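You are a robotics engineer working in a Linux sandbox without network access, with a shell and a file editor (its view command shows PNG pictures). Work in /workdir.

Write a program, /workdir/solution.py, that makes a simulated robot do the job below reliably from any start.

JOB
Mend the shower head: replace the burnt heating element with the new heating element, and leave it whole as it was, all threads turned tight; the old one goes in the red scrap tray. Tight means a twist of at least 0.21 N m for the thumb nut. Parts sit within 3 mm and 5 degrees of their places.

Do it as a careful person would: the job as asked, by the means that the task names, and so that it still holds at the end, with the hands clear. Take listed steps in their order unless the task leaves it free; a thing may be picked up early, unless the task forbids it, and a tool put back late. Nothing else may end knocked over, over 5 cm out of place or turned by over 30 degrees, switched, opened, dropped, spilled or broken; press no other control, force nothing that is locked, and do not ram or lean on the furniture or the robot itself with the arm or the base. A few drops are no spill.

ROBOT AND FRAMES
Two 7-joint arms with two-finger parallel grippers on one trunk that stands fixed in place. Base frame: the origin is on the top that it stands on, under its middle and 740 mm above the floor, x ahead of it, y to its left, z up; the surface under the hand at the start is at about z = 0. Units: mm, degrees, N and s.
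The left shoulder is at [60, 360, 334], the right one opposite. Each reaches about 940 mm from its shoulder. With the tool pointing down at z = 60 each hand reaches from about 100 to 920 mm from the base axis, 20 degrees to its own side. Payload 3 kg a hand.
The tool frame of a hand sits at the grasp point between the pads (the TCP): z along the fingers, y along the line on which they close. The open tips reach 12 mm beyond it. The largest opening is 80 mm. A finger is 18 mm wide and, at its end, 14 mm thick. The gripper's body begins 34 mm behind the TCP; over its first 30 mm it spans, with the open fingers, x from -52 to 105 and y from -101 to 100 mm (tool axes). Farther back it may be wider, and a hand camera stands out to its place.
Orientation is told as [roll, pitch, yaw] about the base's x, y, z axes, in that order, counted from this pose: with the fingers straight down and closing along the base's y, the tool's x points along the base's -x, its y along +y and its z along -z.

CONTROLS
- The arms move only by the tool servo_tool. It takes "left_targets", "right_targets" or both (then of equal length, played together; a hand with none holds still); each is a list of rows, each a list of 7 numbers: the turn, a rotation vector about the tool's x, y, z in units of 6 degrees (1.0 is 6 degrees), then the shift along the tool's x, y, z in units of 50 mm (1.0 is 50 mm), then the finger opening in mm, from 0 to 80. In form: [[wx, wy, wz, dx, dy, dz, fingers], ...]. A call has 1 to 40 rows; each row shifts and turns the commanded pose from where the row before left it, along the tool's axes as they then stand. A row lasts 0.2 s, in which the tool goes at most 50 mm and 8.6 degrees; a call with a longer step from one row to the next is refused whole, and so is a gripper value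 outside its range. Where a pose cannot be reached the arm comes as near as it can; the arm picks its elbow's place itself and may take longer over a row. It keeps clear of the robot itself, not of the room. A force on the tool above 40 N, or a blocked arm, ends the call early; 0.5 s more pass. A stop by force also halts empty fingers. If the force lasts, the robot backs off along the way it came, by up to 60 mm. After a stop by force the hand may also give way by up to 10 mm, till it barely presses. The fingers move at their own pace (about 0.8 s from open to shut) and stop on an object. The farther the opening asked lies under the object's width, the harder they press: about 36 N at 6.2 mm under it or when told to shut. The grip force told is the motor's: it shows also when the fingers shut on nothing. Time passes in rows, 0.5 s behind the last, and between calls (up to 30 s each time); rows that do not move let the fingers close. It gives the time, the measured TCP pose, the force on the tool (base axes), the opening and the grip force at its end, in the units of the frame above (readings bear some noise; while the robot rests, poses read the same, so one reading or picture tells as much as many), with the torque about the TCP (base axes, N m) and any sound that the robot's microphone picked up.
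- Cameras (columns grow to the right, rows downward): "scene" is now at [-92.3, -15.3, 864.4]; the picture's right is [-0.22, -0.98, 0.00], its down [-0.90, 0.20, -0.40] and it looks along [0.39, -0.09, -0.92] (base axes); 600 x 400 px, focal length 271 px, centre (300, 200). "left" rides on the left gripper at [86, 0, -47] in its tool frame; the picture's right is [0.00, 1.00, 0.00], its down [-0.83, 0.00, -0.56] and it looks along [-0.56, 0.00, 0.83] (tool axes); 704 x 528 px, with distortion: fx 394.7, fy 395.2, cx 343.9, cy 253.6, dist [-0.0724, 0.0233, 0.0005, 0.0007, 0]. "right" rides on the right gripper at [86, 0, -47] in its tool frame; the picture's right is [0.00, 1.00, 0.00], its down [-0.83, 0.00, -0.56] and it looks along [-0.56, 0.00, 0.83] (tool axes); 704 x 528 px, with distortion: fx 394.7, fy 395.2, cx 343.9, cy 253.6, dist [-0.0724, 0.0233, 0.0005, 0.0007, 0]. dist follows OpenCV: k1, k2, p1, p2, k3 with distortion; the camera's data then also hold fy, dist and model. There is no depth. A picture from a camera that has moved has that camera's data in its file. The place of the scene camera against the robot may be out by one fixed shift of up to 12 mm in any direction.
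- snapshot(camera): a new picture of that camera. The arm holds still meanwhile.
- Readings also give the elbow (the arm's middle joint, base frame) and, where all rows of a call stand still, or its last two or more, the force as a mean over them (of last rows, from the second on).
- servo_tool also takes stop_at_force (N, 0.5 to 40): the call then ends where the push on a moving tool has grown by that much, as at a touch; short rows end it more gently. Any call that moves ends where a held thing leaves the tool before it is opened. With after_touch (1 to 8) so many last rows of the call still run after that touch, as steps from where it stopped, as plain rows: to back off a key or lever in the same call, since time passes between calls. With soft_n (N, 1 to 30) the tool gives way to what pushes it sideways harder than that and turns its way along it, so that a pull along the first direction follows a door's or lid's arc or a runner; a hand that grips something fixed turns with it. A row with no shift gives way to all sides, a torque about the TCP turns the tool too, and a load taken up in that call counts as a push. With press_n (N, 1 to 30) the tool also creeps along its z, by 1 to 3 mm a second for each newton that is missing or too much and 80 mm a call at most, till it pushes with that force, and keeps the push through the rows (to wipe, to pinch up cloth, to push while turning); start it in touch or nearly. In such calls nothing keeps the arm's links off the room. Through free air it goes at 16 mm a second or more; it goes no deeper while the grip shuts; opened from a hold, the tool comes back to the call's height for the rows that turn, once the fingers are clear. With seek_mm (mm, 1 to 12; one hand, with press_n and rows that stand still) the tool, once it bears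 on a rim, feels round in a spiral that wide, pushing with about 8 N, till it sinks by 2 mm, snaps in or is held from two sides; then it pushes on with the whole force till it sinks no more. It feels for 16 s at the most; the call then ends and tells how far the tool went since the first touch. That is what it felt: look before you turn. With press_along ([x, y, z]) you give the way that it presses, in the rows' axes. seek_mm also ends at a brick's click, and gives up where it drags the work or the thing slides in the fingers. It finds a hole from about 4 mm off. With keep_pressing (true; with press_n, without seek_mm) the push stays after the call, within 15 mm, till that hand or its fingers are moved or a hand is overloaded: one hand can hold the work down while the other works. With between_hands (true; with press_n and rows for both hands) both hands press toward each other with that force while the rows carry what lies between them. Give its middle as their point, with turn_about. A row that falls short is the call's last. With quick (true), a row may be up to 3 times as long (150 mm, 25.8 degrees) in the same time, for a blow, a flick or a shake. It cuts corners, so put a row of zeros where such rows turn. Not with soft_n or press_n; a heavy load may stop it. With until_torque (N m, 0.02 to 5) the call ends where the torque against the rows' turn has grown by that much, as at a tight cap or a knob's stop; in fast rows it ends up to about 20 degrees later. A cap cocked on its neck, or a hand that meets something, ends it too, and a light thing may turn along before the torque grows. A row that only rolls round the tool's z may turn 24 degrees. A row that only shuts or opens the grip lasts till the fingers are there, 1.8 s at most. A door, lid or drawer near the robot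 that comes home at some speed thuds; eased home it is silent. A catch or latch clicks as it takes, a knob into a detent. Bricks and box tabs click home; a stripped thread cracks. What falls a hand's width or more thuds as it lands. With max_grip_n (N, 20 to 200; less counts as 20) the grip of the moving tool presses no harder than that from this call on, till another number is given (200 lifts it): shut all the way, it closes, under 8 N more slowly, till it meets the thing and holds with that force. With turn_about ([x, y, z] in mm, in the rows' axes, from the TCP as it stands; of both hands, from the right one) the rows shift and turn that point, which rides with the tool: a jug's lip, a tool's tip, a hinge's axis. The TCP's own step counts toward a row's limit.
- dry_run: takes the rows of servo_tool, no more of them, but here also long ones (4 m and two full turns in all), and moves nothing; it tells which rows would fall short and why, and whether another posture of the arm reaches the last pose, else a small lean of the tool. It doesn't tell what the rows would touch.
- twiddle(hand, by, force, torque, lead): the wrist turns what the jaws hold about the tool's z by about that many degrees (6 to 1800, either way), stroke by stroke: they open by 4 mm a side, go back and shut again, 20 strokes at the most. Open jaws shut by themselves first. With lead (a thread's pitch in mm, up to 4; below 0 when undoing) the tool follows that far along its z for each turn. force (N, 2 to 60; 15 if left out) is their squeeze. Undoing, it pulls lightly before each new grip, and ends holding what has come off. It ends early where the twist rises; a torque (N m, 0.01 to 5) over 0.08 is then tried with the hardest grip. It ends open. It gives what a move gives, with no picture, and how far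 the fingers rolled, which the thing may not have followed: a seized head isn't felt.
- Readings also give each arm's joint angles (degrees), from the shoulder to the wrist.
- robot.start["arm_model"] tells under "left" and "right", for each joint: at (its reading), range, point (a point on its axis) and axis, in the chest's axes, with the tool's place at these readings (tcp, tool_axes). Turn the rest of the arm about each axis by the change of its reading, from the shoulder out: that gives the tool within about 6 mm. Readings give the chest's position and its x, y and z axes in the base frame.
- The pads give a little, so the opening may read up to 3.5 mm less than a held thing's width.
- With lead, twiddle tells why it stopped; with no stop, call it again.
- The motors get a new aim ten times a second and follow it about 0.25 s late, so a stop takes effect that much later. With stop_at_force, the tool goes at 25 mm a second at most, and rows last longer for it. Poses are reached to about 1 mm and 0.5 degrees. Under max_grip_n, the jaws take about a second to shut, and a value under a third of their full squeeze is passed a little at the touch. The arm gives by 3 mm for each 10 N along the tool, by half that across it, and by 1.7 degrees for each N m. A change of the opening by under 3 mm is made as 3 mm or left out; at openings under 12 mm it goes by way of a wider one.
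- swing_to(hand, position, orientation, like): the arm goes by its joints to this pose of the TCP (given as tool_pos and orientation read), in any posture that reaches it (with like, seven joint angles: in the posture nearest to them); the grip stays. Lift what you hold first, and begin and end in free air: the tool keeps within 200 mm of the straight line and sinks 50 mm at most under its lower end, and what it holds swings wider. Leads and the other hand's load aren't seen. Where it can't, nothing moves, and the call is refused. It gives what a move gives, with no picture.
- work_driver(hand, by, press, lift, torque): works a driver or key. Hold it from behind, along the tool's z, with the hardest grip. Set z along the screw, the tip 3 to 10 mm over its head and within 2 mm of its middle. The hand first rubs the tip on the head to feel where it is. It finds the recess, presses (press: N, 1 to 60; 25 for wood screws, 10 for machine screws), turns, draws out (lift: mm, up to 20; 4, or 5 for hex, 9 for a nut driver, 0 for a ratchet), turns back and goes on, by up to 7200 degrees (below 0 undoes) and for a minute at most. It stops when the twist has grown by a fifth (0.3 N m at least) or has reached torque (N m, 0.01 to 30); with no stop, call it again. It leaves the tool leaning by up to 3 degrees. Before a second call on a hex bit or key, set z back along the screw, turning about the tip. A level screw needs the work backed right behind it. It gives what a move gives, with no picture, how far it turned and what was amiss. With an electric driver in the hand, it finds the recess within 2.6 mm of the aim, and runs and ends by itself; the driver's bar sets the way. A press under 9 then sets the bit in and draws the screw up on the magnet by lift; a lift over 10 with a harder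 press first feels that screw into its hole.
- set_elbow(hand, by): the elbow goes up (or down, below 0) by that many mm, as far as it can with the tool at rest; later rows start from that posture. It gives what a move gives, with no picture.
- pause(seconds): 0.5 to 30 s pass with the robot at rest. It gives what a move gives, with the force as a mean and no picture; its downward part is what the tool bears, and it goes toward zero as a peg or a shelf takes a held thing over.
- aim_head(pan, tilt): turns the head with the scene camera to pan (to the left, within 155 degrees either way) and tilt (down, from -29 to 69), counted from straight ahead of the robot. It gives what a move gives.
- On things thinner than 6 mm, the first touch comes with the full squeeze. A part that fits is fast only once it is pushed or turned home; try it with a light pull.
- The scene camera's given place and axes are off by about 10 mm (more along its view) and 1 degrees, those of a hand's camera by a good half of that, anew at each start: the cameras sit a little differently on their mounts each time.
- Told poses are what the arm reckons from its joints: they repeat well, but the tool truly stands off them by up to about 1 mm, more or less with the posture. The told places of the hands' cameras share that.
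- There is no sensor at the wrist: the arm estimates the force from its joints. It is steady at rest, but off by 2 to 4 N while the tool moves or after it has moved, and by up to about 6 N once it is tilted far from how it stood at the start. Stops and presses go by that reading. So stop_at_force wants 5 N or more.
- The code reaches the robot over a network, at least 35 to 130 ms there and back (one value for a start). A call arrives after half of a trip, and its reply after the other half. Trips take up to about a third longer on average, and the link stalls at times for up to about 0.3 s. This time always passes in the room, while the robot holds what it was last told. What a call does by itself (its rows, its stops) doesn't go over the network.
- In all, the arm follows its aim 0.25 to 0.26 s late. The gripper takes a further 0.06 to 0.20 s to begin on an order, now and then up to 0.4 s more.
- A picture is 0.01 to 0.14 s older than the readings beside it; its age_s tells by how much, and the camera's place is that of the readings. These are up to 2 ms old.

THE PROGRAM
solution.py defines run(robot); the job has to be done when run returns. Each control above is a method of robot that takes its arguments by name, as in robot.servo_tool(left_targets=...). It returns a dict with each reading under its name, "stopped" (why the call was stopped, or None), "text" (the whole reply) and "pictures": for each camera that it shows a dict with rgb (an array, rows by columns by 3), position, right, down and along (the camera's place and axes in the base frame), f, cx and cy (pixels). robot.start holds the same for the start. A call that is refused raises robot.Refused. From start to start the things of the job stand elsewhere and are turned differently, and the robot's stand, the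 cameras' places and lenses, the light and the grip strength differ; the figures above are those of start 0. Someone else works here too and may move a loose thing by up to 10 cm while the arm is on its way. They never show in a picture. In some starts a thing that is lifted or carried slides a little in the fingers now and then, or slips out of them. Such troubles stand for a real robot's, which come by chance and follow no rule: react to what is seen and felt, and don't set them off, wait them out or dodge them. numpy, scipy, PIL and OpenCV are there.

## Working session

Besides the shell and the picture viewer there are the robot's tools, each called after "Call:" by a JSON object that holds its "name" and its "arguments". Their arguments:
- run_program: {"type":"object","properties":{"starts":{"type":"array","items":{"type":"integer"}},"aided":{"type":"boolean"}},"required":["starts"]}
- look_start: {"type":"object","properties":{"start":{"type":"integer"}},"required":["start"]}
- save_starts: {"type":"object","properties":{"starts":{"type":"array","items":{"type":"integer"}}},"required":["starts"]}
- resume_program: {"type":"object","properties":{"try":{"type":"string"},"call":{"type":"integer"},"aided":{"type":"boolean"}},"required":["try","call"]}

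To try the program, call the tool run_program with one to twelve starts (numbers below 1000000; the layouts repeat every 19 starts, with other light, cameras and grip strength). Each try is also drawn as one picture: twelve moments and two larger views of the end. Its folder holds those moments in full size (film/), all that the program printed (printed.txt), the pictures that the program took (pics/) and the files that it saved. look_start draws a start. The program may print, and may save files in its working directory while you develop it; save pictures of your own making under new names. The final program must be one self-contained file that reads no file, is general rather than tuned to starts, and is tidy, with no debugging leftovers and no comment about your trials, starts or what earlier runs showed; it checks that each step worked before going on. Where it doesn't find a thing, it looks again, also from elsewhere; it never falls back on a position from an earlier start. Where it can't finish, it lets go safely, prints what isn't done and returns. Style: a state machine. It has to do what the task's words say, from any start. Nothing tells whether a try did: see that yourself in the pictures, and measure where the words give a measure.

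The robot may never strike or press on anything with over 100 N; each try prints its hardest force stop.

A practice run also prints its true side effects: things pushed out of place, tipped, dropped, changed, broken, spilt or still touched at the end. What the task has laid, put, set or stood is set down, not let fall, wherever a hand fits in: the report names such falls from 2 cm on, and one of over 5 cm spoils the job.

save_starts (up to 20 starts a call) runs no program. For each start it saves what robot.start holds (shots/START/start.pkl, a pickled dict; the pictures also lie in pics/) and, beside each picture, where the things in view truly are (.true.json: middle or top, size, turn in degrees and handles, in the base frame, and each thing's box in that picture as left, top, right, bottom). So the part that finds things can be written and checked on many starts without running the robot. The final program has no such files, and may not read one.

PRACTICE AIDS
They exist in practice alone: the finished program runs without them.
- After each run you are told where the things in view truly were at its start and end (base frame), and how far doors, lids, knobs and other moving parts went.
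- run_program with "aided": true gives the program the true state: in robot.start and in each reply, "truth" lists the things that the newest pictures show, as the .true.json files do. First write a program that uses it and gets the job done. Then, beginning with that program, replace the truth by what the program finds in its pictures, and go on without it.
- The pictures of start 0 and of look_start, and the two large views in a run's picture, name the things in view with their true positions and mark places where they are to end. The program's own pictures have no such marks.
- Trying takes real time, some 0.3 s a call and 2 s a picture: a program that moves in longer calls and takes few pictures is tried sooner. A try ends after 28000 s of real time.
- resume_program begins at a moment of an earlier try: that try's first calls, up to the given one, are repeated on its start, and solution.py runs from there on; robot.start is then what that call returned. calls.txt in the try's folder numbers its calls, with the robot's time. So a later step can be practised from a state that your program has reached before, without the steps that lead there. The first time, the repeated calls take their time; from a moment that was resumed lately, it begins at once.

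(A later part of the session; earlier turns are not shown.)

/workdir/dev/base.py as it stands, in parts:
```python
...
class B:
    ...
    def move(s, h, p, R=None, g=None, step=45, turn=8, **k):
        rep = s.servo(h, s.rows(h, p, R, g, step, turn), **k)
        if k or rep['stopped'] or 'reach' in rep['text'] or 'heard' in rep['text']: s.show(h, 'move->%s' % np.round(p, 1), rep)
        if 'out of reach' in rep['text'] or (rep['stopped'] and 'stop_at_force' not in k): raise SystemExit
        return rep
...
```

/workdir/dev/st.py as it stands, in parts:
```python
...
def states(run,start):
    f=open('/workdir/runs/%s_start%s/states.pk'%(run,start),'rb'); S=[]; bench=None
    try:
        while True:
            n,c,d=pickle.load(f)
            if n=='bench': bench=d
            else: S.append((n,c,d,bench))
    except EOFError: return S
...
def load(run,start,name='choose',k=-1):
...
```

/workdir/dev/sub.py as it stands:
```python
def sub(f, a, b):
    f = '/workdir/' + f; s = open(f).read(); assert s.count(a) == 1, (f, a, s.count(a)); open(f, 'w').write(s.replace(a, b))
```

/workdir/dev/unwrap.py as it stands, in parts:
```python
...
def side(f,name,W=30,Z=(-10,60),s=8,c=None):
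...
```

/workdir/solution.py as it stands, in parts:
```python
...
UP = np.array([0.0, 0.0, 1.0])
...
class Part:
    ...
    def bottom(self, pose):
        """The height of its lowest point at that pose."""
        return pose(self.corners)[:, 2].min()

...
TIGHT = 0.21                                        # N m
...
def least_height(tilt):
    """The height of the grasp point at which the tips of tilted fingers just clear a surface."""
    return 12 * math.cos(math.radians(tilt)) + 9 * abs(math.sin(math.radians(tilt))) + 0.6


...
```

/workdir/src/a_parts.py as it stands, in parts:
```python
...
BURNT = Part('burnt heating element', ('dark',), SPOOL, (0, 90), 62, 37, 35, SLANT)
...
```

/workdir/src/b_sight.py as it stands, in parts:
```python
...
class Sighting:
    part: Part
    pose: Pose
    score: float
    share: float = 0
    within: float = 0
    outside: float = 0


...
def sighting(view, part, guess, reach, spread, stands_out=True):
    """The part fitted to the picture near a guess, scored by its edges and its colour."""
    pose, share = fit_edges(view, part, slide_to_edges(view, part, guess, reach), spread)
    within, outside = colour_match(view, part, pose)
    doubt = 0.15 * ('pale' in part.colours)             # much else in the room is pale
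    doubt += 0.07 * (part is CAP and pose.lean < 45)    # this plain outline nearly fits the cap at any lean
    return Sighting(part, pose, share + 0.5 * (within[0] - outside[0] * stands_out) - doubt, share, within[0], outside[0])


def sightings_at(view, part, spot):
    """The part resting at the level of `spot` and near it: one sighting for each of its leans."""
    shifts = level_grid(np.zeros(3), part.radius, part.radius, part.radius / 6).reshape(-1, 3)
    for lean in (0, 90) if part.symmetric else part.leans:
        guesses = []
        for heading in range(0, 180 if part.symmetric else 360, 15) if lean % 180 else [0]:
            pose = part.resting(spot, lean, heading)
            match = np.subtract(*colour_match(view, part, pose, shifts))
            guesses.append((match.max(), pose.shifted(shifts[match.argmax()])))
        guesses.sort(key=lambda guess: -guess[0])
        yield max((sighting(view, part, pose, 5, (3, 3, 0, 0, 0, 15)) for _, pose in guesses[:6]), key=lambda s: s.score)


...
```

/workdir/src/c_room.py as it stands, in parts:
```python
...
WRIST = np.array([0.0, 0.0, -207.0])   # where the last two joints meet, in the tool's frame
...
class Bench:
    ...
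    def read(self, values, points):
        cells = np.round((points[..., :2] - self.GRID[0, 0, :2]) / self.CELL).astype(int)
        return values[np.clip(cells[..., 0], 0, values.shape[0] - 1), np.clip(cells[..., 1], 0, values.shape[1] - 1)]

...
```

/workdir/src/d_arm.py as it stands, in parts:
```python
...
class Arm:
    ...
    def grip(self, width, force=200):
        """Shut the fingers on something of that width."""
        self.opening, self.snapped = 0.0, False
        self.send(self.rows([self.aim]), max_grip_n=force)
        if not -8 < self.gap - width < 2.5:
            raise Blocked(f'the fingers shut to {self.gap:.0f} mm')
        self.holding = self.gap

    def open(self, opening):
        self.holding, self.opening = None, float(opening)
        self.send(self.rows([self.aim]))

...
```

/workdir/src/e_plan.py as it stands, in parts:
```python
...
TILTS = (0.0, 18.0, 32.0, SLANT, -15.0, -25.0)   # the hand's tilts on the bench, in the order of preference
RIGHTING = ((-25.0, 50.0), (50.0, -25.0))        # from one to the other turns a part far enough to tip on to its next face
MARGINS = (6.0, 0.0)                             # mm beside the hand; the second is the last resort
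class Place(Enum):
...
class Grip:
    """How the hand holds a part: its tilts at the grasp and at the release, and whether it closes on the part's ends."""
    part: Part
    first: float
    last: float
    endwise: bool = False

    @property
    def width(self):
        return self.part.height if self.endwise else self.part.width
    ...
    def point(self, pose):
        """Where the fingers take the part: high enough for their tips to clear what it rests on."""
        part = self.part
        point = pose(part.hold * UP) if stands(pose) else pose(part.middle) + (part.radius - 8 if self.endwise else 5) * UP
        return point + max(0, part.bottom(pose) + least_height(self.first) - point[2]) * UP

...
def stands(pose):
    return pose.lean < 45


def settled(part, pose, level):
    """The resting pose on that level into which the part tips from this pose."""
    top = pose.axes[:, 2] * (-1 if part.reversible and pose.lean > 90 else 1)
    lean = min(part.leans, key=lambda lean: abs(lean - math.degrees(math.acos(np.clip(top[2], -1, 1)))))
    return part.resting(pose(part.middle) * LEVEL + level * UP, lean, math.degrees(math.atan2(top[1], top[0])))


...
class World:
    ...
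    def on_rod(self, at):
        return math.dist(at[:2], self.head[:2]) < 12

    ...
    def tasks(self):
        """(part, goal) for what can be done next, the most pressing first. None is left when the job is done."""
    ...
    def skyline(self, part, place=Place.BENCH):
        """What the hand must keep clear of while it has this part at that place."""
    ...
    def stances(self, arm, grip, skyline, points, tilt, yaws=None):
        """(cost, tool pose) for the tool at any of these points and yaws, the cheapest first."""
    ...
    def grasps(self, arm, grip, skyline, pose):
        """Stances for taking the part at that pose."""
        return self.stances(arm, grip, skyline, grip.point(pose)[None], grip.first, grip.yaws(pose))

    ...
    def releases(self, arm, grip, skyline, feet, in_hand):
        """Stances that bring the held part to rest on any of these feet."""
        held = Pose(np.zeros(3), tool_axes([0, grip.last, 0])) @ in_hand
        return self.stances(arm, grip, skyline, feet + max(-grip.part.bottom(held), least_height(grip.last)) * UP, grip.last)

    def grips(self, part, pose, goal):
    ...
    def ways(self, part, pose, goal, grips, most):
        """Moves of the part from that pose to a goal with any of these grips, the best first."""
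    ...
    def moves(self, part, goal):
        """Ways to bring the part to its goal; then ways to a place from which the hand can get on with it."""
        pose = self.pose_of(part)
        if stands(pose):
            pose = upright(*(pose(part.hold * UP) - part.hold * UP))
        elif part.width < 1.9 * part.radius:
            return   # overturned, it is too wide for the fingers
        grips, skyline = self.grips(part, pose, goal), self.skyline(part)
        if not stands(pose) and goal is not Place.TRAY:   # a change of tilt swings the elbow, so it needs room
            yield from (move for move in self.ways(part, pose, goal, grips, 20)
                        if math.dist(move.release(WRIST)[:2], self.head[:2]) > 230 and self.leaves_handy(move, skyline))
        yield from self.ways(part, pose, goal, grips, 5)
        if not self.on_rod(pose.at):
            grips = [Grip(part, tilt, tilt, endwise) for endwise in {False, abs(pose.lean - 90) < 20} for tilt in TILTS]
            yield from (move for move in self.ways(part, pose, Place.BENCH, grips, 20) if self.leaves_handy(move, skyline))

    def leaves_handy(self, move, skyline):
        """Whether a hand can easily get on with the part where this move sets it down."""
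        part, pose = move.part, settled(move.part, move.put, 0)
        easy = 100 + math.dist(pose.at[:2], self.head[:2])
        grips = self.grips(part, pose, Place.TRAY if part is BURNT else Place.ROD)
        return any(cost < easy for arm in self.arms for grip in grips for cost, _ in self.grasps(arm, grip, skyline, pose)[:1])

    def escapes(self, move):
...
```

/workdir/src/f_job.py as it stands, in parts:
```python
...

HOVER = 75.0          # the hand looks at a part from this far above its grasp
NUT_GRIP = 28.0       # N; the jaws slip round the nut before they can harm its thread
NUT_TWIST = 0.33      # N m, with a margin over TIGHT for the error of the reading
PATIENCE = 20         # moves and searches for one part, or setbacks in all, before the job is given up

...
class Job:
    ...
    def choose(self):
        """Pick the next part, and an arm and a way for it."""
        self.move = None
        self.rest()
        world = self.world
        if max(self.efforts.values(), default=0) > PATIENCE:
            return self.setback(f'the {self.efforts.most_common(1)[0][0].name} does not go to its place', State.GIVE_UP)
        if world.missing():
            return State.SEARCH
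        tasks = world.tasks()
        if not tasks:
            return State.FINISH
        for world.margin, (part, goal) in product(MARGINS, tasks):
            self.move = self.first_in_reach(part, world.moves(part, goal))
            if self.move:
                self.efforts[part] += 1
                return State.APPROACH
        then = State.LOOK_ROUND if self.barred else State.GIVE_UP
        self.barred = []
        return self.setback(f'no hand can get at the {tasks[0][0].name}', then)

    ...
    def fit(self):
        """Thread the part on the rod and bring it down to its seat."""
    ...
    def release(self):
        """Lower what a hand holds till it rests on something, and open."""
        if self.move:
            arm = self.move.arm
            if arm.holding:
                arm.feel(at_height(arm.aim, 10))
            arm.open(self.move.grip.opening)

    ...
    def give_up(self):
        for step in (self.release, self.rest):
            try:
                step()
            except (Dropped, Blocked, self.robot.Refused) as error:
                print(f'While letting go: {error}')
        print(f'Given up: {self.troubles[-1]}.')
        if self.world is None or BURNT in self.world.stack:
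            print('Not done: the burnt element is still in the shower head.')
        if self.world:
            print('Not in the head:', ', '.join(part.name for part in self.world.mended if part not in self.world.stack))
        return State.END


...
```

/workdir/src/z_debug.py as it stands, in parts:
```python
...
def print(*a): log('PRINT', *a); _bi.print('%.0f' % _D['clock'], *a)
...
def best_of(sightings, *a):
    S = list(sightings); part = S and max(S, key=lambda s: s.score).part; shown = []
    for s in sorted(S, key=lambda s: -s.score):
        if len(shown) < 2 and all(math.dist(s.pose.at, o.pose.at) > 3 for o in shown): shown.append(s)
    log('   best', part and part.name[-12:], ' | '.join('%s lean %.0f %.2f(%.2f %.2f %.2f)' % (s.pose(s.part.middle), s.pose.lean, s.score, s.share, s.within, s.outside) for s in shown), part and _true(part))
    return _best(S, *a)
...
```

```bash
cd /workdir; cat > /tmp/e.py <<'E'
exec(open('/workdir/dev/sub.py').read())
sub('src/e_plan.py', """                        if math.dist(move.release(WRIST)[:2], self.head[:2]) > 230 and self.leaves_handy(move, skyline))""",
"""                        if math.dist(move.release(WRIST)[:2], self.head[:2]) > 230 and self.next_cost(move, skyline) < 300)""")
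sub('src/e_plan.py', """if self.leaves_handy(move, skyline))

    def leaves_handy(self, move, skyline):
        \"\"\"Whether a hand can easily get on with the part where this move sets it down.\"\"\"
        part, pose = move.part, settled(move.part, move.put, 0)
        easy = 100 + math.dist(pose.at[:2], self.head[:2])
        grips = self.grips(part, pose, Place.TRAY if part is BURNT else Place.ROD)
        return any(cost < easy for arm in self.arms for grip in grips for cost, _ in self.grasps(arm, grip, skyline, pose)[:1])
""", """if self.next_cost(move, skyline) < 100)

    def next_cost(self, move, skyline):
        \"\"\"How awkward it is to get on with the part from where this move sets it down.\"\"\"
        part, pose = move.part, settled(move.part, move.put, 0)
        grips = self.grips(part, pose, Place.TRAY if part is BURNT else Place.ROD)
        costs = [cost for arm in self.arms for grip in grips for cost, _ in self.grasps(arm, grip, skyline, pose)]
        return min(costs, default=np.inf) - math.dist(pose.at[:2], self.head[:2])
""")
E
python /tmp/e.py; cat > /tmp/a.py <<'E'
exec(open('/workdir/dev/st.py').read())
import itertools
for run,start,c in (('058',16,661),('058',16,800),('058',1,612),('058',9,520),('058',9,1054),('058',1,932)):
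        job=load(run,start,c,-1) if 0 else load(run,start,'choose',[s[1] for s in states(run,start) if s[0]=='choose'].index(c)); w=job.world
        part,goal=w.tasks()[0]; w.margin=6.0; p=w.loose[part]; sk=w.skyline(part)
        seen=set(); out=[]
        for m in w.ways(part,p,goal,w.grips(part,p,goal),20):
            if id(m.release) in seen: continue
            seen.add(id(m.release)); out.append(m)
            if len(out)>70: break
        print(start,c,w.head[:2].round(),[(m.arm.side[0],int(m.grip.first),int(m.cost),int(math.dist(m.release(WRIST)[:2],w.head[:2])),min(999,int(min(999,w.next_cost(m,sk))))) for m in out])
E
python /tmp/a.py | tr -d " '" | cut -c1-1100
```

```text
16661[219.-10.][(l,-25,725,143,231),(l,-25,761,314,999),(r,-25,772,290,999),(l,-25,775,298,999),(l,-25,776,290,999),(l,-25,779,251,999),(r,-25,785,312,999),(r,-25,786,298,999),(l,-25,796,274,999),(r,-25,801,269,475),(l,-25,806,274,999),(l,-25,812,261,188),(r,-25,815,303,792),(l,-25,815,233,213),(r,-25,818,273,999),(l,-25,822,342,331),(l,-25,825,264,999),(l,-25,825,208,345),(l,-25,825,334,318),(r,-25,826,264,185),(l,-25,833,326,999),(l,-25,836,316,999),(l,-25,839,232,201),(l,-25,840,311,351),(l,-25,840,376,321),(l,-25,850,300,388),(r,-25,852,328,999),(l,-25,853,326,999),(r,-25,867,208,206),(r,-25,870,286,999),(r,-25,873,275,195),(r,-25,905,337,837),(r,-25,905,304,999),(r,-25,916,235,999),(r,-25,923,315,999),(r,-25,924,308,999),(r,-25,930,329,999),(r,-25,930,311,798),(r,-25,941,305,999),(r,-25,942,279,999),(l,50,877,253,999),(l,50,930,245,999),(l,50,983,215,999),(l,50,987,273,731),(l,50,990,129,999),(l,50,996,254,483),(l,50,999,218,485),(l,50,999,224,342),(l,50,1001,238,999),(l,50,1003,208,999),(l,50,1003,168,420),(l,50,1004,186,346),(l,50,1011,179,197),(l,50,1016,158,999),(l,50,1017,1
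16800[219.-10.][(r,-25,430,290,999),(r,-25,476,273,999),(r,-25,510,328,999),(r,-25,528,286,999),(r,-25,530,204,206),(r,-25,592,328,673),(r,-25,600,263,999),(r,-25,608,302,999),(r,-25,610,341,999),(r,-25,610,293,999),(r,-25,628,331,481),(r,-25,639,318,999),(r,-25,642,365,473),(r,-25,643,274,999),(r,-25,643,257,186),(r,-25,646,299,999),(r,-25,651,363,471),(r,-25,652,333,726),(r,-25,653,308,175),(r,-25,657,247,999),(l,-25,894,280,999),(l,-25,976,314,999),(l,-25,991,290,999),(l,-25,994,251,999),(l,-25,1011,274,999),(l,-25,1021,274,999),(l,-25,1037,342,331),(l,-25,1040,264,999),(l,-25,1040,334,999),(l,-25,1047,326,999),(l,-25,1050,316,999),(l,-25,1055,311,501),(l,-25,1055,376,321),(l,-25,1065,300,388),(l,-25,1073,259,485),(l,-25,1073,355,191),(l,-25,1077,262,218),(l,-25,1084,325,351),(l,-25,1091,311,492),(l,-25,1091,277,999),(r,50,456,222,999),(r,50,464,226,999),(r,50,481,226,204),(r,50,490,221,215),(r,50,503,271,999),(r,50,504,222,999),(r,50,511,237,999),(r,50,517,245,999),(r,50,522,216,229),(r,50,526,296,593),(r,50,566,258,999),(r,50,580,270,364),(r,50,588,253,999),(r,50,595,170,225),(r
1612[271.91.][(l,-25,579,325,999),(l,-25,612,304,331),(l,-25,623,372,999),(l,-25,625,319,999),(l,-25,634,257,375),(l,-25,637,203,250),(l,-25,643,396,575),(l,-25,647,363,999),(l,-25,667,232,999),(l,-25,674,382,223),(l,-25,674,282,283),(l,-25,681,436,583),(l,-25,687,222,536),(l,-25,688,313,999),(l,-25,688,262,999),(l,-25,694,440,258),(l,-25,701,173,419),(l,-25,708,324,999),(l,-25,710,289,999),(l,-25,710,469,248),(r,-25,1039,310,473),(r,-25,1053,321,999),(r,-25,1061,274,999),(r,-25,1061,301,999),(r,-25,1066,323,999),(r,-25,1072,301,999),(r,-25,1075,169,999),(r,-25,1076,277,999),(r,-25,1076,214,179),(r,-25,1076,349,999),(r,-25,1078,222,259),(r,-25,1078,266,999),(r,-25,1079,263,999),(r,-25,1080,293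,999),(r,-25,1081,227,240),(r,-25,1082,252,999),(r,-25,1090,261,999),(r,-25,1091,202,541),(r,-25,1093,288,999),(r,-25,1094,306,999),(l,-25,579,325,999),(l,-25,612,304,331),(l,-25,623,372,999),(l,-25,625,319,999),(l,-25,634,257,375),(l,-25,637,203,250),(l,-25,643,396,575),(l,-25,647,363,999),(l,-25,667,232,999),(l,-25,674,382,223),(l,-25,674,282,283),(l,-25,681,436,583),(l,-25,687,222,536),(l,-25
9520[219.40.][(r,-25,701,282,185),(r,-25,725,264,999),(r,-25,725,314,999),(r,-25,743,308,999),(r,-25,747,298,999),(r,-25,751,261,999),(r,-25,753,288,999),(r,-25,753,210,418),(r,-25,758,289,999),(r,-25,761,280,999),(r,-25,761,341,999),(r,-25,772,262,177),(r,-25,779,322,341),(r,-25,780,273,999),(r,-25,786,203,999),(r,-25,786,364,488),(r,-25,791,293,351),(r,-25,796,314,192),(r,-25,797,312,514),(r,-25,799,319,350),(l,-25,982,210,340),(l,-25,1009,190,279),(l,-25,1011,295,352),(l,-25,1029,240,335),(l,-25,1029,341,341),(l,-25,1035,176,999),(l,-25,1042,521,211),(l,-25,1043,382,331),(l,-25,1047,293,343),(l,-25,1057,565,310),(l,-25,1059,415,999),(l,-25,1061,418,171),(l,-25,1061,344,350),(l,-25,1064,469,161),(l,-25,1072,345,211),(l,-25,1079,227,449),(l,-25,1079,391,358),(l,-25,1079,284,999),(l,-25,1084,594,999),(l,-25,1086,374,174),(r,50,643,194,205),(r,50,684,228,999),(r,50,690,224,392),(r,50,691,220,999),(r,50,691,224,544),(r,50,698,235,999),(r,50,708,229,366),(r,50,712,262,216),(r,50,716,239,492),(r,50,725,252,999),(r,50,725,243,490),(r,50,742,272,999),(r,50,747,152,269),(r,50,749,219,999),(
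91054[219.40.][(r,-25,532,282,334),(r,-25,557,264,999),(r,-25,557,314,999),(r,-25,575,308,999),(r,-25,579,298,999),(r,-25,583,261,999),(r,-25,584,288,999),(r,-25,590,289,999),(r,-25,593,280,999),(r,-25,593,341,999),(r,-25,603,262,176),(r,-25,611,322,488),(r,-25,612,273,999),(r,-25,615,195,999),(r,-25,617,265,352),(r,-25,618,364,480),(r,-25,623,293,349),(r,-25,628,314,190),(r,-25,629,312,999),(r,-25,630,303,191),(l,-25,1055,277,999),(l,-25,1090,210,332),(l,-25,1101,170,343),(l,-25,1102,252,999),(l,-25,1119,295,500),(l,-25,1136,322,999),(l,-25,1138,341,339),(l,-25,1150,521,216),(l,-25,1152,382,328),(l,-25,1156,293,342),(l,-25,1166,565,315),(l,-25,1166,550,314),(l,-25,1167,415,999),(l,-25,1169,418,318),(l,-25,1170,344,349),(l,-25,1170,169,284),(l,-25,1175,467,300),(l,-25,1181,345,200),(l,-25,1185,383,625),(l,-25,1187,227,439),(r,50,592,194,206),(r,50,605,202,217),(r,50,610,241,483),(r,50,620,238,999),(r,50,623,247,194),(r,50,623,246,999),(r,50,624,214,351),(r,50,637,251,205),(r,50,647,230,653),(r,50,649,246,999),(r,50,664,254,999),(r,50,665,247,347),(r,50,668,250,999),(r,50,675,247,539)
1932[271.91.][(r,-25,766,295,195),(r,-25,784,308,195),(r,-25,787,308,207),(r,-25,794,280,999),(r,-25,797,263,162),(r,-25,802,300,195),(r,-25,803,334,153),(r,-25,805,286,207),(r,-25,807,272,309),(r,-25,807,261,254),(r,-25,819,214,150),(r,-25,820,328,150),(r,-25,820,271,195),(r,-25,821,222,183),(r,-25,824,227,151),(r,-25,825,284,150),(r,-25,826,265,688),(r,-25,828,305,159),(r,-25,828,352,150),(r,-25,836,327,150),(r,-25,766,295,195),(r,-25,784,308,195),(r,-25,787,308,207),(r,-25,794,280,999),(r,-25,797,263,162),(r,-25,802,300,195),(r,-25,803,334,153),(r,-25,805,286,207),(r,-25,807,272,309),(r,-25,807,261,254),(r,-25,819,214,150),(r,-25,820,328,150),(r,-25,820,271,195),(r,-25,821,222,183),(r,-25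,824,227,151),(r,-25,825,284,150),(r,-25,826,265,688),(r,-25,828,305,159),(r,-25,828,352,150),(r,-25,836,327,150),(r,-25,766,295,195),(r,-25,784,308,195),(r,-25,787,308,207),(r,-25,794,280,999),(r,-25,797,263,162),(r,-25,802,300,195),(r,-25,803,334,153),(r,-25,805,286,207),(r,-25,807,272,309),(r,-25,807,261,254),(r,-25,819,214,150),(r,-25,820,328,150),(r,-25,820,271,195),(r,-25,821,222,183),(r,-25
```

```bash
cd /workdir; time python dev/t5.py 2>&1 | cut -c1-200
```

```text
0|Lca 273|Lnu 210|Lhe 407|Lsc 288|Lri 235|Rel 305|Rel 275|Lri 235|Lsc 288|Lhe 407|Lnu 207|Lca 258|6.0
1|Rca 241|Rnu 170|Rhe 466|Lsc 272|Lri 226|Rel 321|Rel 315|Lri 220|Lsc 272|Rhe 466|Rnu 170|Rca 391|5.9
2|Lca 510|Rnu 387|Rhe 762|Rsc 366|Lri 306|Lel 380|Lel 507|Lri 303|Rsc 366|Rhe 762|Rnu 387|Lca 600|5.8
3|Rca 466|Rnu 361|Lhe 787|Lsc 386|Lri 306|Rel 362|Rel 584|Lri 306|Lsc 386|Lhe 784|Rnu 358|Rca 466|5.9
4|Lca 220|Lnu 286|Lhe 368|Lsc 230|Lri 193|Rel 312|Rel 333|Lri 193|Lsc 230|Lhe 368|Lnu 283|Lca 217|5.2
5|Rca 466|Lnu 448|Rhe 756|Rsc 373|Lri 227|Rel 370|Rel 364|Lri 227|Rsc 373|Rhe 756|Lnu 445|Rca 466|6.1
6|Lca 333|Lnu 304|Lhe 429|Rsc 253|Rri 173|Rel 294|Lel 372|Rri 173|Rsc 253|Lhe 429|Lnu 304|Lca 330|5.1
7|Rca 194|Rnu 218|Rhe 537|Lsc 312|Rri 254|Rel 332|Rel 492|Lri 377|Lsc 307|Rhe 537|Rnu 218|Rca 194|5.7
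8|Rca 277|Lnu 339|Rhe 546|Lsc 329|Rri 179|Rel 302|Rel 365|Rri 173|Lsc 323|Rhe 546|Lnu 339|Rca 274|4.9
9|Lca 458|Rnu 352|Rhe 762|Lsc 362|Rri 259|Rel 374|Lel 453|Rri 256|Lsc 362|Rhe 762|Rnu 352|Lca 455|5.1
10|Lca 277|Lnu 286|Lhe 397|Lsc 250|Lri 202|Rel 309|Lel 370|Lri 196|Lsc 247|Lhe 391|Lnu 286|Lca 211|6.0
11|Rca 599|Rnu 353|Rhe 963|Lsc 485|Lri 330|Lel 323|Rel 491|Lri 330|Lsc 479|Rhe 963|Rnu 350|Rca 599|5.7
12|Lca 306|Lnu 250|Lhe 411|Rsc 198|Rri 171|Rel 299|Rel 724|Rri 171|Rsc 198|Lhe 411|Lnu 250|Lca 306|4.3
13|Rca 215|Rnu 179|Rhe 486|Rsc 326|Lri 232|Rel 314|Lel 385|Lri 226|Rsc 320|Rhe 486|Rnu 179|Rca 215|6.0
14|Lca 194|Lnu 183|Lhe 411|Rsc 216|Rri 197|Rel 313|Lel 579|Rri 197|Rsc 213|Lhe 411|Lnu 177|Lca 194|6.7
15|Lca 302|Lnu 223|Lhe 484|Lsc 359|Rri 242|Rel 301|Rel 392|Rri 236|Lsc 359|Lhe 484|Lnu 220|Lca 302|4.6
16|Rca 475|Rnu 404|Lhe 644|Lsc 271|Rri 213|Lel 365|Rel 248|Rri 213|Lsc 271|Lhe 644|Rnu 398|Rca 457|7.8
17|Lca 263|Lnu 210|Lhe 527|Lsc 313|Lri 238|Rel 317|Rel 366|Lri 235|Lsc 313|Lhe 527|Lnu 207|Lca 221|5.9
18|Rca 292|Lnu 232|Lhe 411|Rsc 251|Lri 232|Rel 308|Rel 251|Lri 232|Rsc 245|Lhe 411|Lnu 229|Rca 292|6.1
real	1m49.408s
user	1m49.111s
sys	0m0.510s
```

```bash
cd /workdir; python - <<'E'
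import json
d=json.load(open('/workdir/shots/15/pics/000_scene.true.json'))
for k,v in d.items():
    if k!='things': print(k,str(v)[:600])
for t in d['things']: print(t)
E
awk 'length>120{print FILENAME": "FNR": "length}' src/[a-y]_*.py
```

```text
time_s 0.0
{'name': 'heating element', 'centre': [137.0, 157.0, 21.0], 'size': [35.0, 35.0, 42.0], 'yaw': -158.0, 'tilt': 0, 'foot_top_z': [0.0, 42.0], 'box': [211, 263, 225, 276]}
{'name': 'spray head', 'centre': [270.0, -110.0, 120.0], 'size': [112.0, 112.0, 64.0], 'yaw': -90.0, 'tilt': 0, 'foot_top_z': [88.0, 152.0], 'box': [254, 180, 286, 213]}
{'name': 'thumb nut', 'centre': [270.0, -110.0, 158.0], 'size': [32.0, 32.0, 12.0], 'yaw': -90.0, 'tilt': 0, 'foot_top_z': [152.0, 164.0], 'box': [264, 187, 274, 195]}
{'name': 'end cap', 'centre': [270.0, -110.0, 175.0], 'size': [20.0, 20.0, 18.0], 'yaw': -90.0, 'tilt': 0, 'foot_top_z': [166.0, 184.0], 'box': [265, 185, 272, 192]}
{'name': 'scrap', 'top': [320.0, -410.0, 4.0], 'size': [114.0, 94.0], 'yaw': -90.0}
{'name': 'shower leaflet', 'centre': [549.0, -91.0, 133.0], 'size': [420.0, 193.0, 265.0], 'yaw': -93.0, 'tilt': 0, 'foot_top_z': [0.0, 265.0], 'box': [161, 86, 295, 193]}
{'name': 'red scrap tray', 'centre': [320.0, -410.0, 14.0], 'size': [120.0, 100.0, 28.0], 'yaw': -90.0, 'tilt': 0, 'foot_top_z': [0.0, 28.0], 'box': [315, 154, 350, 183]}
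src/b_sight.py: 231: 122
src/b_sight.py: 244: 121
src/e_plan.py: 6: 123
src/e_plan.py: 19: 121
src/e_plan.py: 36: 123
src/e_plan.py: 283: 125
src/e_plan.py: 316: 123
src/e_plan.py: 320: 126
src/f_job.py: 402: 121
```

```bash
cd /workdir; cat > /tmp/e.py <<'E'
exec(open('/workdir/dev/sub.py').read())
sub('src/b_sight.py', """    score: float
    share: float = 0
    within: float = 0
    outside: float = 0
""", """    score: float
""")
sub('src/b_sight.py', "- doubt, share, within[0], outside[0])", "- doubt)")
sub('src/b_sight.py', """        yield max((sighting(view, part, pose, 5, (3, 3, 0, 0, 0, 15)) for _, pose in guesses[:6]), key=lambda s: s.score)
""", """        fits = [sighting(view, part, pose, 5, (3, 3, 0, 0, 0, 15)) for _, pose in guesses[:6]]
        yield max(fits, key=lambda fit: fit.score)
""")
sub('src/z_debug.py', "'%s lean %.0f %.2f(%.2f %.2f %.2f)' % (s.pose(s.part.middle), s.pose.lean, s.score, s.share, s.within, s.outside)", "'%s lean %.0f %.2f' % (s.pose(s.part.middle), s.pose.lean, s.score)")
sub('src/e_plan.py', "# from one to the other turns a part far enough to tip on to its next face", "# changes of tilt that tip a part on to its next face")
sub('src/e_plan.py', '"""How the hand holds a part: its tilts at the grasp and at the release, and whether it closes on the part\'s ends."""',
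 '"""How the hand holds a part: its tilts at the grasp and the release, and whether it closes on the part\'s ends."""')
sub('src/e_plan.py', """        point = pose(part.hold * UP) if stands(pose) else pose(part.middle) + (part.radius - 8 if self.endwise else 5) * UP
""", """        above_axis = part.radius - 8 if self.endwise else 5
        point = pose(part.hold * UP) if stands(pose) else pose(part.middle) + above_axis * UP
""")
sub('src/e_plan.py', """        return self.stances(arm, grip, skyline, feet + max(-grip.part.bottom(held), least_height(grip.last)) * UP, grip.last)
""", """        height = max(-grip.part.bottom(held), least_height(grip.last))
        return self.stances(arm, grip, skyline, feet + height * UP, grip.last)
""")
sub('src/e_plan.py', """        if not stands(pose) and goal is not Place.TRAY:   # a change of tilt swings the elbow, so it needs room
            yield from (move for move in self.ways(part, pose, goal, grips, 20)
                        if math.dist(move.release(WRIST)[:2], self.head[:2]) > 230 and self.next_cost(move, skyline) < 300)
        yield from self.ways(part, pose, goal, grips, 5)
        if not self.on_rod(pose.at):
            grips = [Grip(part, tilt, tilt, endwise) for endwise in {False, abs(pose.lean - 90) < 20} for tilt in TILTS]
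            yield from (move for move in self.ways(part, pose, Place.BENCH, grips, 20) if self.next_cost(move, skyline) < 100)
""", """        if not stands(pose) and goal is not Place.TRAY:   # a change of tilt swings the elbow, so it needs room
            for move in self.ways(part, pose, goal, grips, 20):
                if math.dist(move.release(WRIST)[:2], self.head[:2]) > 230 and self.next_cost(move, skyline) < 300:
                    yield move
        yield from self.ways(part, pose, goal, grips, 5)
        if not self.on_rod(pose.at):
            grips = [Grip(part, tilt, tilt, endwise) for endwise in {False, abs(pose.lean - 90) < 20} for tilt in TILTS]
            for move in self.ways(part, pose, Place.BENCH, grips, 20):
                if self.next_cost(move, skyline) < 100:
                    yield move
""")
sub('src/f_job.py', """NUT_GRIP = 28.0       # N; the jaws slip round the nut before they can harm its thread
NUT_TWIST = 0.33      # N m, with a margin over TIGHT for the error of the reading
PATIENCE = 20         # moves""", """NUT_GRIP = 28.0            # N; the jaws slip round the nut before they can harm its thread
NUT_TWIST = TIGHT + 0.12   # N m, with a margin for the error of the reading
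PATIENCE = 20              # moves""")
sub('src/f_job.py', "HOVER = 75.0          #", "HOVER = 75.0               #")
sub('src/f_job.py', """        for world.margin, (part, goal) in product(MARGINS, tasks):
""", """        for margin, (part, goal) in product(MARGINS, tasks):
            world.margin = margin
""")
sub('src/f_job.py', """            print('Not in the head:', ', '.join(part.name for part in self.world.mended if part not in self.world.stack))
""", """            left_out = [part.name for part in self.world.mended if part not in self.world.stack]
            print('Not in the head:', ', '.join(left_out))
""")
E
python /tmp/e.py; awk 'length>120{print FILENAME": "FNR": "length}' src/[a-y]_*.py; ./build.sh final; python -m pyflakes solution.py 2>&1 | head; python - <<'E'
import re,ast,collections
s=open('/workdir/solution.py').read(); t=ast.parse(s)
names=[n.name for n in ast.walk(t) if isinstance(n,(ast.FunctionDef,ast.ClassDef))]+[x.id for n in t.body if isinstance(n,ast.Assign) for g in n.targets for x in ast.walk(g) if isinstance(x,ast.Name)]
print([n for n in names if len(re.findall(r'\b'+n+r'\b',s))<2])
E
./build.sh
```

```text
1580 solution.py
python3.13: No module named pyflakes
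['__call__', '__matmul__', 'survey', 'look_round', 'choose', 'approach', 'unscrew', 'carry', 'set_down', 'screw', 'press', 'let_go', 'back_off', 'finish', 'give_up']
1684 solution.py
```

Call:
{"name": "run_program", "arguments": {"starts": [38,39,40,41,42,43,44,45,46,47,48,49], "aided": true}}

```text
start 38: the program ran to its end; ended at 769 s after 424 calls; force stops 0; side effects: none; picture: runs/059_start38/film.png
truly, at the start (base frame, mm): heating element middle [227.0, 206.0, 21.0], turned -1.0 degrees; spray head middle [270.0, 40.0, 120.0], turned -90.0 degrees; thumb nut middle [270.0, 40.0, 158.0], turned -90.0 degrees; end cap middle [270.0, 40.0, 175.0], turned -90.0 degrees; scrap top [320.0, -260.0, 4.0], turned -90.0 degrees; washer tin middle [640.0, 500.0, 159.0], turned -90.0 degrees; putty tin middle [640.0, -480.0, 146.0], turned -90.0 degrees; grease tin middle [640.0, 630.0, 139.0], turned -90.0 degrees; shower leaflet middle [619.0, 53.0, 133.0], turned -91.0 degrees
truly, at the end (base frame, mm): spray head middle [270.0, 40.0, 120.0], turned -84.0 degrees; thumb nut middle [270.0, 40.0, 158.0], turned 139.0 degrees; end cap middle [270.0, 40.0, 175.0], turned -80.0 degrees; burnt heating element middle [310.0, -264.0, 25.0], turned -129.0 degrees; scrap top [320.0, -260.0, 4.0], turned -90.0 degrees
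527 spray head: the fingers shut to 0 mm
769 The shower head is mended, and the burnt element lies in the scrap tray.

start 39: the program ran to its end; ended at 771 s after 445 calls; force stops 0; side effects: none; picture: runs/059_start39/film.png
truly, at the start (base frame, mm): heating element middle [209.0, 197.0, 21.0], turned 29.0 degrees; spray head middle [270.0, 90.0, 120.0], turned -90.0 degrees; thumb nut middle [270.0, 90.0, 158.0], turned -90.0 degrees; end cap middle [270.0, 90.0, 175.0], turned -90.0 degrees; scrap top [320.0, -210.0, 4.0], turned -90.0 degrees; washer tin middle [640.0, 550.0, 159.0], turned -90.0 degrees; putty tin middle [640.0, -430.0, 146.0], turned -90.0 degrees; shower leaflet middle [610.0, 81.0, 133.0], turned -100.0 degrees; grease tin middle [640.0, 680.0, 139.0], turned -90.0 degrees
truly, at the end (base frame, mm): filter screen middle [270.0, 91.0, 126.0], turned -87.0 degrees; spray head middle [270.0, 91.0, 120.0], turned -94.0 degrees; thumb nut middle [270.0, 90.0, 158.0], turned 51.0 degrees; end cap middle [270.0, 90.0, 175.0], turned -80.0 degrees; burnt heating element middle [321.0, -222.0, 25.0], turned -102.0 degrees; scrap top [320.0, -210.0, 4.0], turned -90.0 degrees
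771 The shower head is mended, and the burnt element lies in the scrap tray.

start 40: the program ran to its end; ended at 800 s after 456 calls; force stops 1, the hardest at 40 N; side effects: none; picture: runs/059_start40/film.png
truly, at the start (base frame, mm): heating element middle [328.0, 359.0, 21.0], turned -144.0 degrees; spray head middle [220.0, 40.0, 120.0], turned -90.0 degrees; thumb nut middle [220.0, 40.0, 158.0], turned -90.0 degrees; end cap middle [220.0, 40.0, 175.0], turned -90.0 degrees; scrap top [270.0, -260.0, 4.0], turned -90.0 degrees; washer tin middle [590.0, 500.0, 159.0], turned -90.0 degrees; shower leaflet middle [501.0, 31.0, 133.0], turned -88.0 degrees; grease tin middle [590.0, 630.0, 139.0], turned -90.0 degrees; putty tin middle [590.0, -480.0, 146.0], turned -90.0 degrees
truly, at the end (base frame, mm): spray head middle [220.0, 40.0, 120.0], turned -87.0 degrees; thumb nut middle [220.0, 40.0, 158.0], turned -17.0 degrees; end cap middle [220.0, 40.0, 175.0], turned -104.0 degrees; burnt heating element middle [264.0, -252.0, 25.0], turned 32.0 degrees; scrap top [270.0, -260.0, 4.0], turned -90.0 degrees
547 spray head: it slipped out of the fingers
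800 The shower head is mended, and the burnt element lies in the scrap tray.

start 41: the program ran to its end; ended at 832 s after 470 calls; force stops 0; side effects: none; picture: runs/059_start41/film.png
truly, at the start (base frame, mm): heating element middle [384.0, 307.0, 21.0], turned 61.0 degrees; spray head middle [220.0, 40.0, 120.0], turned -90.0 degrees; thumb nut middle [220.0, 40.0, 158.0], turned -90.0 degrees; end cap middle [220.0, 40.0, 175.0], turned -90.0 degrees; scrap top [270.0, -260.0, 4.0], turned -90.0 degrees; washer tin middle [590.0, 500.0, 159.0], turned -90.0 degrees; shower leaflet middle [517.0, 11.0, 133.0], turned -84.0 degrees; putty tin middle [590.0, -480.0, 146.0], turned -90.0 degrees; grease tin middle [590.0, 630.0, 139.0], turned -90.0 degrees
truly, at the end (base frame, mm): spray head middle [220.0, 41.0, 120.0], turned -89.0 degrees; thumb nut middle [220.0, 40.0, 158.0], turned -13.0 degrees; end cap middle [220.0, 40.0, 175.0], turned -81.0 degrees; burnt heating element middle [271.0, -258.0, 25.0], turned -92.0 degrees; scrap top [270.0, -260.0, 4.0], turned -90.0 degrees
832 The shower head is mended, and the burnt element lies in the scrap tray.

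start 42: the program ran to its end; ended at 882 s after 610 calls; force stops 0; side effects: none; picture: runs/059_start42/film.png
truly, at the start (base frame, mm): heating element middle [170.0, 170.0, 21.0], turned 4.0 degrees; spray head middle [270.0, 40.0, 120.0], turned -90.0 degrees; thumb nut middle [270.0, 40.0, 158.0], turned -90.0 degrees; end cap middle [270.0, 40.0, 175.0], turned -90.0 degrees; scrap top [320.0, -260.0, 4.0], turned -90.0 degrees; putty tin middle [640.0, -480.0, 146.0], turned -90.0 degrees; shower leaflet middle [596.0, 24.0, 133.0], turned -79.0 degrees; washer tin middle [640.0, 500.0, 159.0], turned -90.0 degrees
truly, at the end (base frame, mm): spray head middle [270.0, 40.0, 120.0], turned -97.0 degrees; thumb nut middle [270.0, 40.0, 158.0], turned 64.0 degrees; end cap middle [270.0, 40.0, 175.0], turned -85.0 degrees; burnt heating element middle [318.0, -255.0, 25.0], turned -120.0 degrees; scrap top [320.0, -260.0, 4.0], turned -90.0 degrees
209 thumb nut: it slipped out of the fingers
217 The new heating element has been moved.
882 The shower head is mended, and the burnt element lies in the scrap tray.

start 43: the program ran to its end; ended at 816 s after 463 calls; force stops 0; side effects: none; picture: runs/059_start43/film.png
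truly, at the start (base frame, mm): heating element middle [302.0, 185.0, 21.0], turned -169.0 degrees; spray head middle [220.0, 40.0, 120.0], turned -90.0 degrees; thumb nut middle [220.0, 40.0, 158.0], turned -90.0 degrees; end cap middle [220.0, 40.0, 175.0], turned -90.0 degrees; scrap top [270.0, -260.0, 4.0], turned -90.0 degrees; shower leaflet middle [537.0, 51.0, 133.0], turned -92.0 degrees; putty tin middle [590.0, -480.0, 146.0], turned -90.0 degrees; washer tin middle [590.0, 500.0, 159.0], turned -90.0 degrees
truly, at the end (base frame, mm): spray head middle [220.0, 40.0, 120.0], turned -89.0 degrees; thumb nut middle [220.0, 40.0, 158.0], turned 14.0 degrees; end cap middle [220.0, 40.0, 175.0], turned -109.0 degrees; burnt heating element middle [267.0, -256.0, 25.0], turned -22.0 degrees; scrap top [270.0, -260.0, 4.0], turned -90.0 degrees
816 The shower head is mended, and the burnt element lies in the scrap tray.

start 44: the program ran to its end; ended at 801 s after 423 calls; force stops 0; side effects: none; picture: runs/059_start44/film.png
truly, at the start (base frame, mm): heating element middle [250.0, -211.0, 21.0], turned -38.0 degrees; spray head middle [270.0, -110.0, 120.0], turned -90.0 degrees; thumb nut middle [270.0, -110.0, 158.0], turned -90.0 degrees; end cap middle [270.0, -110.0, 175.0], turned -90.0 degrees; scrap top [320.0, -410.0, 4.0], turned -90.0 degrees; shower leaflet middle [585.0, -109.0, 133.0], turned -83.0 degrees; putty tin middle [640.0, -630.0, 146.0], turned -90.0 degrees
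truly, at the end (base frame, mm): spray head middle [270.0, -111.0, 120.0], turned -89.0 degrees; thumb nut middle [270.0, -110.0, 158.0], turned 15.0 degrees; end cap middle [270.0, -110.0, 175.0], turned -85.0 degrees; burnt heating element middle [312.0, -405.0, 25.0], turned -151.0 degrees; scrap top [320.0, -410.0, 4.0], turned -90.0 degrees
801 The shower head is mended, and the burnt element lies in the scrap tray.

start 45: the program ran to its end; ended at 787 s after 449 calls; force stops 0; side effects: none; picture: runs/059_start45/film.png
truly, at the start (base frame, mm): heating element middle [84.0, 168.0, 21.0], turned 29.0 degrees; spray head middle [270.0, 90.0, 120.0], turned -90.0 degrees; thumb nut middle [270.0, 90.0, 158.0], turned -90.0 degrees; end cap middle [270.0, 90.0, 175.0], turned -90.0 degrees; scrap top [320.0, -210.0, 4.0], turned -90.0 degrees; washer tin middle [640.0, 550.0, 159.0], turned -90.0 degrees; grease tin middle [640.0, 680.0, 139.0], turned -90.0 degrees; shower leaflet middle [543.0, 102.0, 133.0], turned -97.0 degrees; putty tin middle [640.0, -430.0, 146.0], turned -90.0 degrees
truly, at the end (base frame, mm): filter screen middle [270.0, 90.0, 126.0], turned -95.0 degrees; spray head middle [270.0, 91.0, 120.0], turned -92.0 degrees; thumb nut middle [270.0, 90.0, 158.0], turned -3.0 degrees; end cap middle [270.0, 90.0, 175.0], turned -91.0 degrees; burnt heating element middle [317.0, -208.0, 25.0], turned -161.0 degrees; scrap top [320.0, -210.0, 4.0], turned -90.0 degrees
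787 The shower head is mended, and the burnt element lies in the scrap tray.

start 46: the program ran to its end; ended at 854 s after 469 calls; force stops 0; side effects: none; picture: runs/059_start46/film.png
truly, at the start (base frame, mm): heating element middle [428.0, 202.0, 21.0], turned 119.0 degrees; spray head middle [270.0, -60.0, 120.0], turned -90.0 degrees; thumb nut middle [270.0, -60.0, 158.0], turned -90.0 degrees; end cap middle [270.0, -60.0, 175.0], turned -90.0 degrees; scrap top [320.0, -360.0, 4.0], turned -90.0 degrees; shower leaflet middle [573.0, -92.0, 133.0], turned -91.0 degrees; washer tin middle [640.0, 400.0, 159.0], turned -90.0 degrees; putty tin middle [640.0, -580.0, 146.0], turned -90.0 degrees; red scrap tray middle [320.0, -360.0, 14.0], turned -90.0 degrees
truly, at the end (base frame, mm): spray head middle [269.0, -60.0, 120.0], turned 118.0 degrees; thumb nut middle [270.0, -60.0, 158.0], turned 13.0 degrees; end cap middle [270.0, -60.0, 175.0], turned -100.0 degrees; burnt heating element middle [318.0, -358.0, 25.0], turned -155.0 degrees; scrap top [320.0, -360.0, 4.0], turned -90.0 degrees
511 filter screen: it slipped out of the fingers
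641 thumb nut: it slipped out of the fingers
854 The shower head is mended, and the burnt element lies in the scrap tray.

start 47: the program ran to its end; ended at 802 s after 412 calls; force stops 0; side effects: none; picture: runs/059_start47/film.png
truly, at the start (base frame, mm): heating element middle [319.0, 299.0, 21.0], turned 25.0 degrees; spray head middle [220.0, 40.0, 120.0], turned -90.0 degrees; thumb nut middle [220.0, 40.0, 158.0], turned -90.0 degrees; end cap middle [220.0, 40.0, 175.0], turned -90.0 degrees; scrap top [270.0, -260.0, 4.0], turned -90.0 degrees; washer tin middle [590.0, 500.0, 159.0], turned -90.0 degrees; shower leaflet middle [529.0, 11.0, 133.0], turned -92.0 degrees; grease tin middle [590.0, 630.0, 139.0], turned -90.0 degrees; putty tin middle [590.0, -480.0, 146.0], turned -90.0 degrees
truly, at the end (base frame, mm): filter screen middle [220.0, 40.0, 126.0], turned -87.0 degrees; spray head middle [220.0, 40.0, 120.0], turned -98.0 degrees; thumb nut middle [220.0, 40.0, 158.0], turned -3.0 degrees; end cap middle [220.0, 40.0, 175.0], turned -90.0 degrees; burnt heating element middle [261.0, -260.0, 25.0], turned 18.0 degrees; scrap top [270.0, -260.0, 4.0], turned -90.0 degrees
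801 The shower head is mended, and the burnt element lies in the scrap tray.

start 48: the program ran to its end; ended at 761 s after 409 calls; force stops 1, the hardest at 40 N; side effects: none; picture: runs/059_start48/film.png
truly, at the start (base frame, mm): heating element middle [333.0, 197.0, 21.0], turned -104.0 degrees; spray head middle [270.0, 40.0, 120.0], turned -90.0 degrees; thumb nut middle [270.0, 40.0, 158.0], turned -90.0 degrees; end cap middle [270.0, 40.0, 175.0], turned -90.0 degrees; scrap top [320.0, -260.0, 4.0], turned -90.0 degrees; washer tin middle [640.0, 500.0, 159.0], turned -90.0 degrees; grease tin middle [640.0, 630.0, 139.0], turned -90.0 degrees; putty tin middle [640.0, -480.0, 146.0], turned -90.0 degrees; shower leaflet middle [608.0, 37.0, 133.0], turned -84.0 degrees
truly, at the end (base frame, mm): spray head middle [270.0, 39.0, 120.0], turned -98.0 degrees; thumb nut middle [270.0, 40.0, 158.0], turned -135.0 degrees; end cap middle [270.0, 40.0, 175.0], turned -84.0 degrees; burnt heating element middle [312.0, -268.0, 25.0], turned -128.0 degrees; scrap top [320.0, -260.0, 4.0], turned -90.0 degrees
761 The shower head is mended, and the burnt element lies in the scrap tray.

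start 49: the program ran to its end; ended at 467 s after 289 calls; force stops 0; side effects: none; picture: runs/059_start49/film.png
truly, at the start (base frame, mm): heating element middle [84.0, 156.0, 21.0], turned -111.0 degrees; spray head middle [220.0, 140.0, 120.0], turned -90.0 degrees; thumb nut middle [220.0, 140.0, 158.0], turned -90.0 degrees; end cap middle [220.0, 140.0, 175.0], turned -90.0 degrees; scrap top [270.0, -160.0, 4.0], turned -90.0 degrees; washer tin middle [590.0, 600.0, 159.0], turned -90.0 degrees; grease tin middle [590.0, 730.0, 139.0], turned -90.0 degrees; shower leaflet middle [501.0, 130.0, 133.0], turned -97.0 degrees
truly, at the end (base frame, mm): heating element middle [84.0, 156.0, 21.0], turned -111.0 degrees; heating chamber middle [290.0, 440.0, 24.0], turned -7.0 degrees; seal ring middle [290.0, 440.0, 52.0], turned -7.0 degrees; filter screen middle [309.0, 580.0, 8.0], turned 21.0 degrees; spray head middle [391.0, -300.0, 32.0], turned -148.0 degrees; thumb nut middle [270.0, -22.0, 6.0], turned -174.0 degrees; end cap middle [330.0, 300.0, 9.0], turned -139.0 degrees; burnt heating element middle [263.0, -154.0, 25.0], turned -74.0 degrees; scrap top [270.0, -160.0, 4.0], turned -90.0 degrees; putty tin middle [590.0, -380.0, 146.0], turned -90.0 degrees
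411 no hand can get at the new heating element
411 Given up: no hand can get at the new heating element.
411 Not in the head: new heating element, heating chamber with its seal ring, filter screen, spray head, thumb nut, end cap
```

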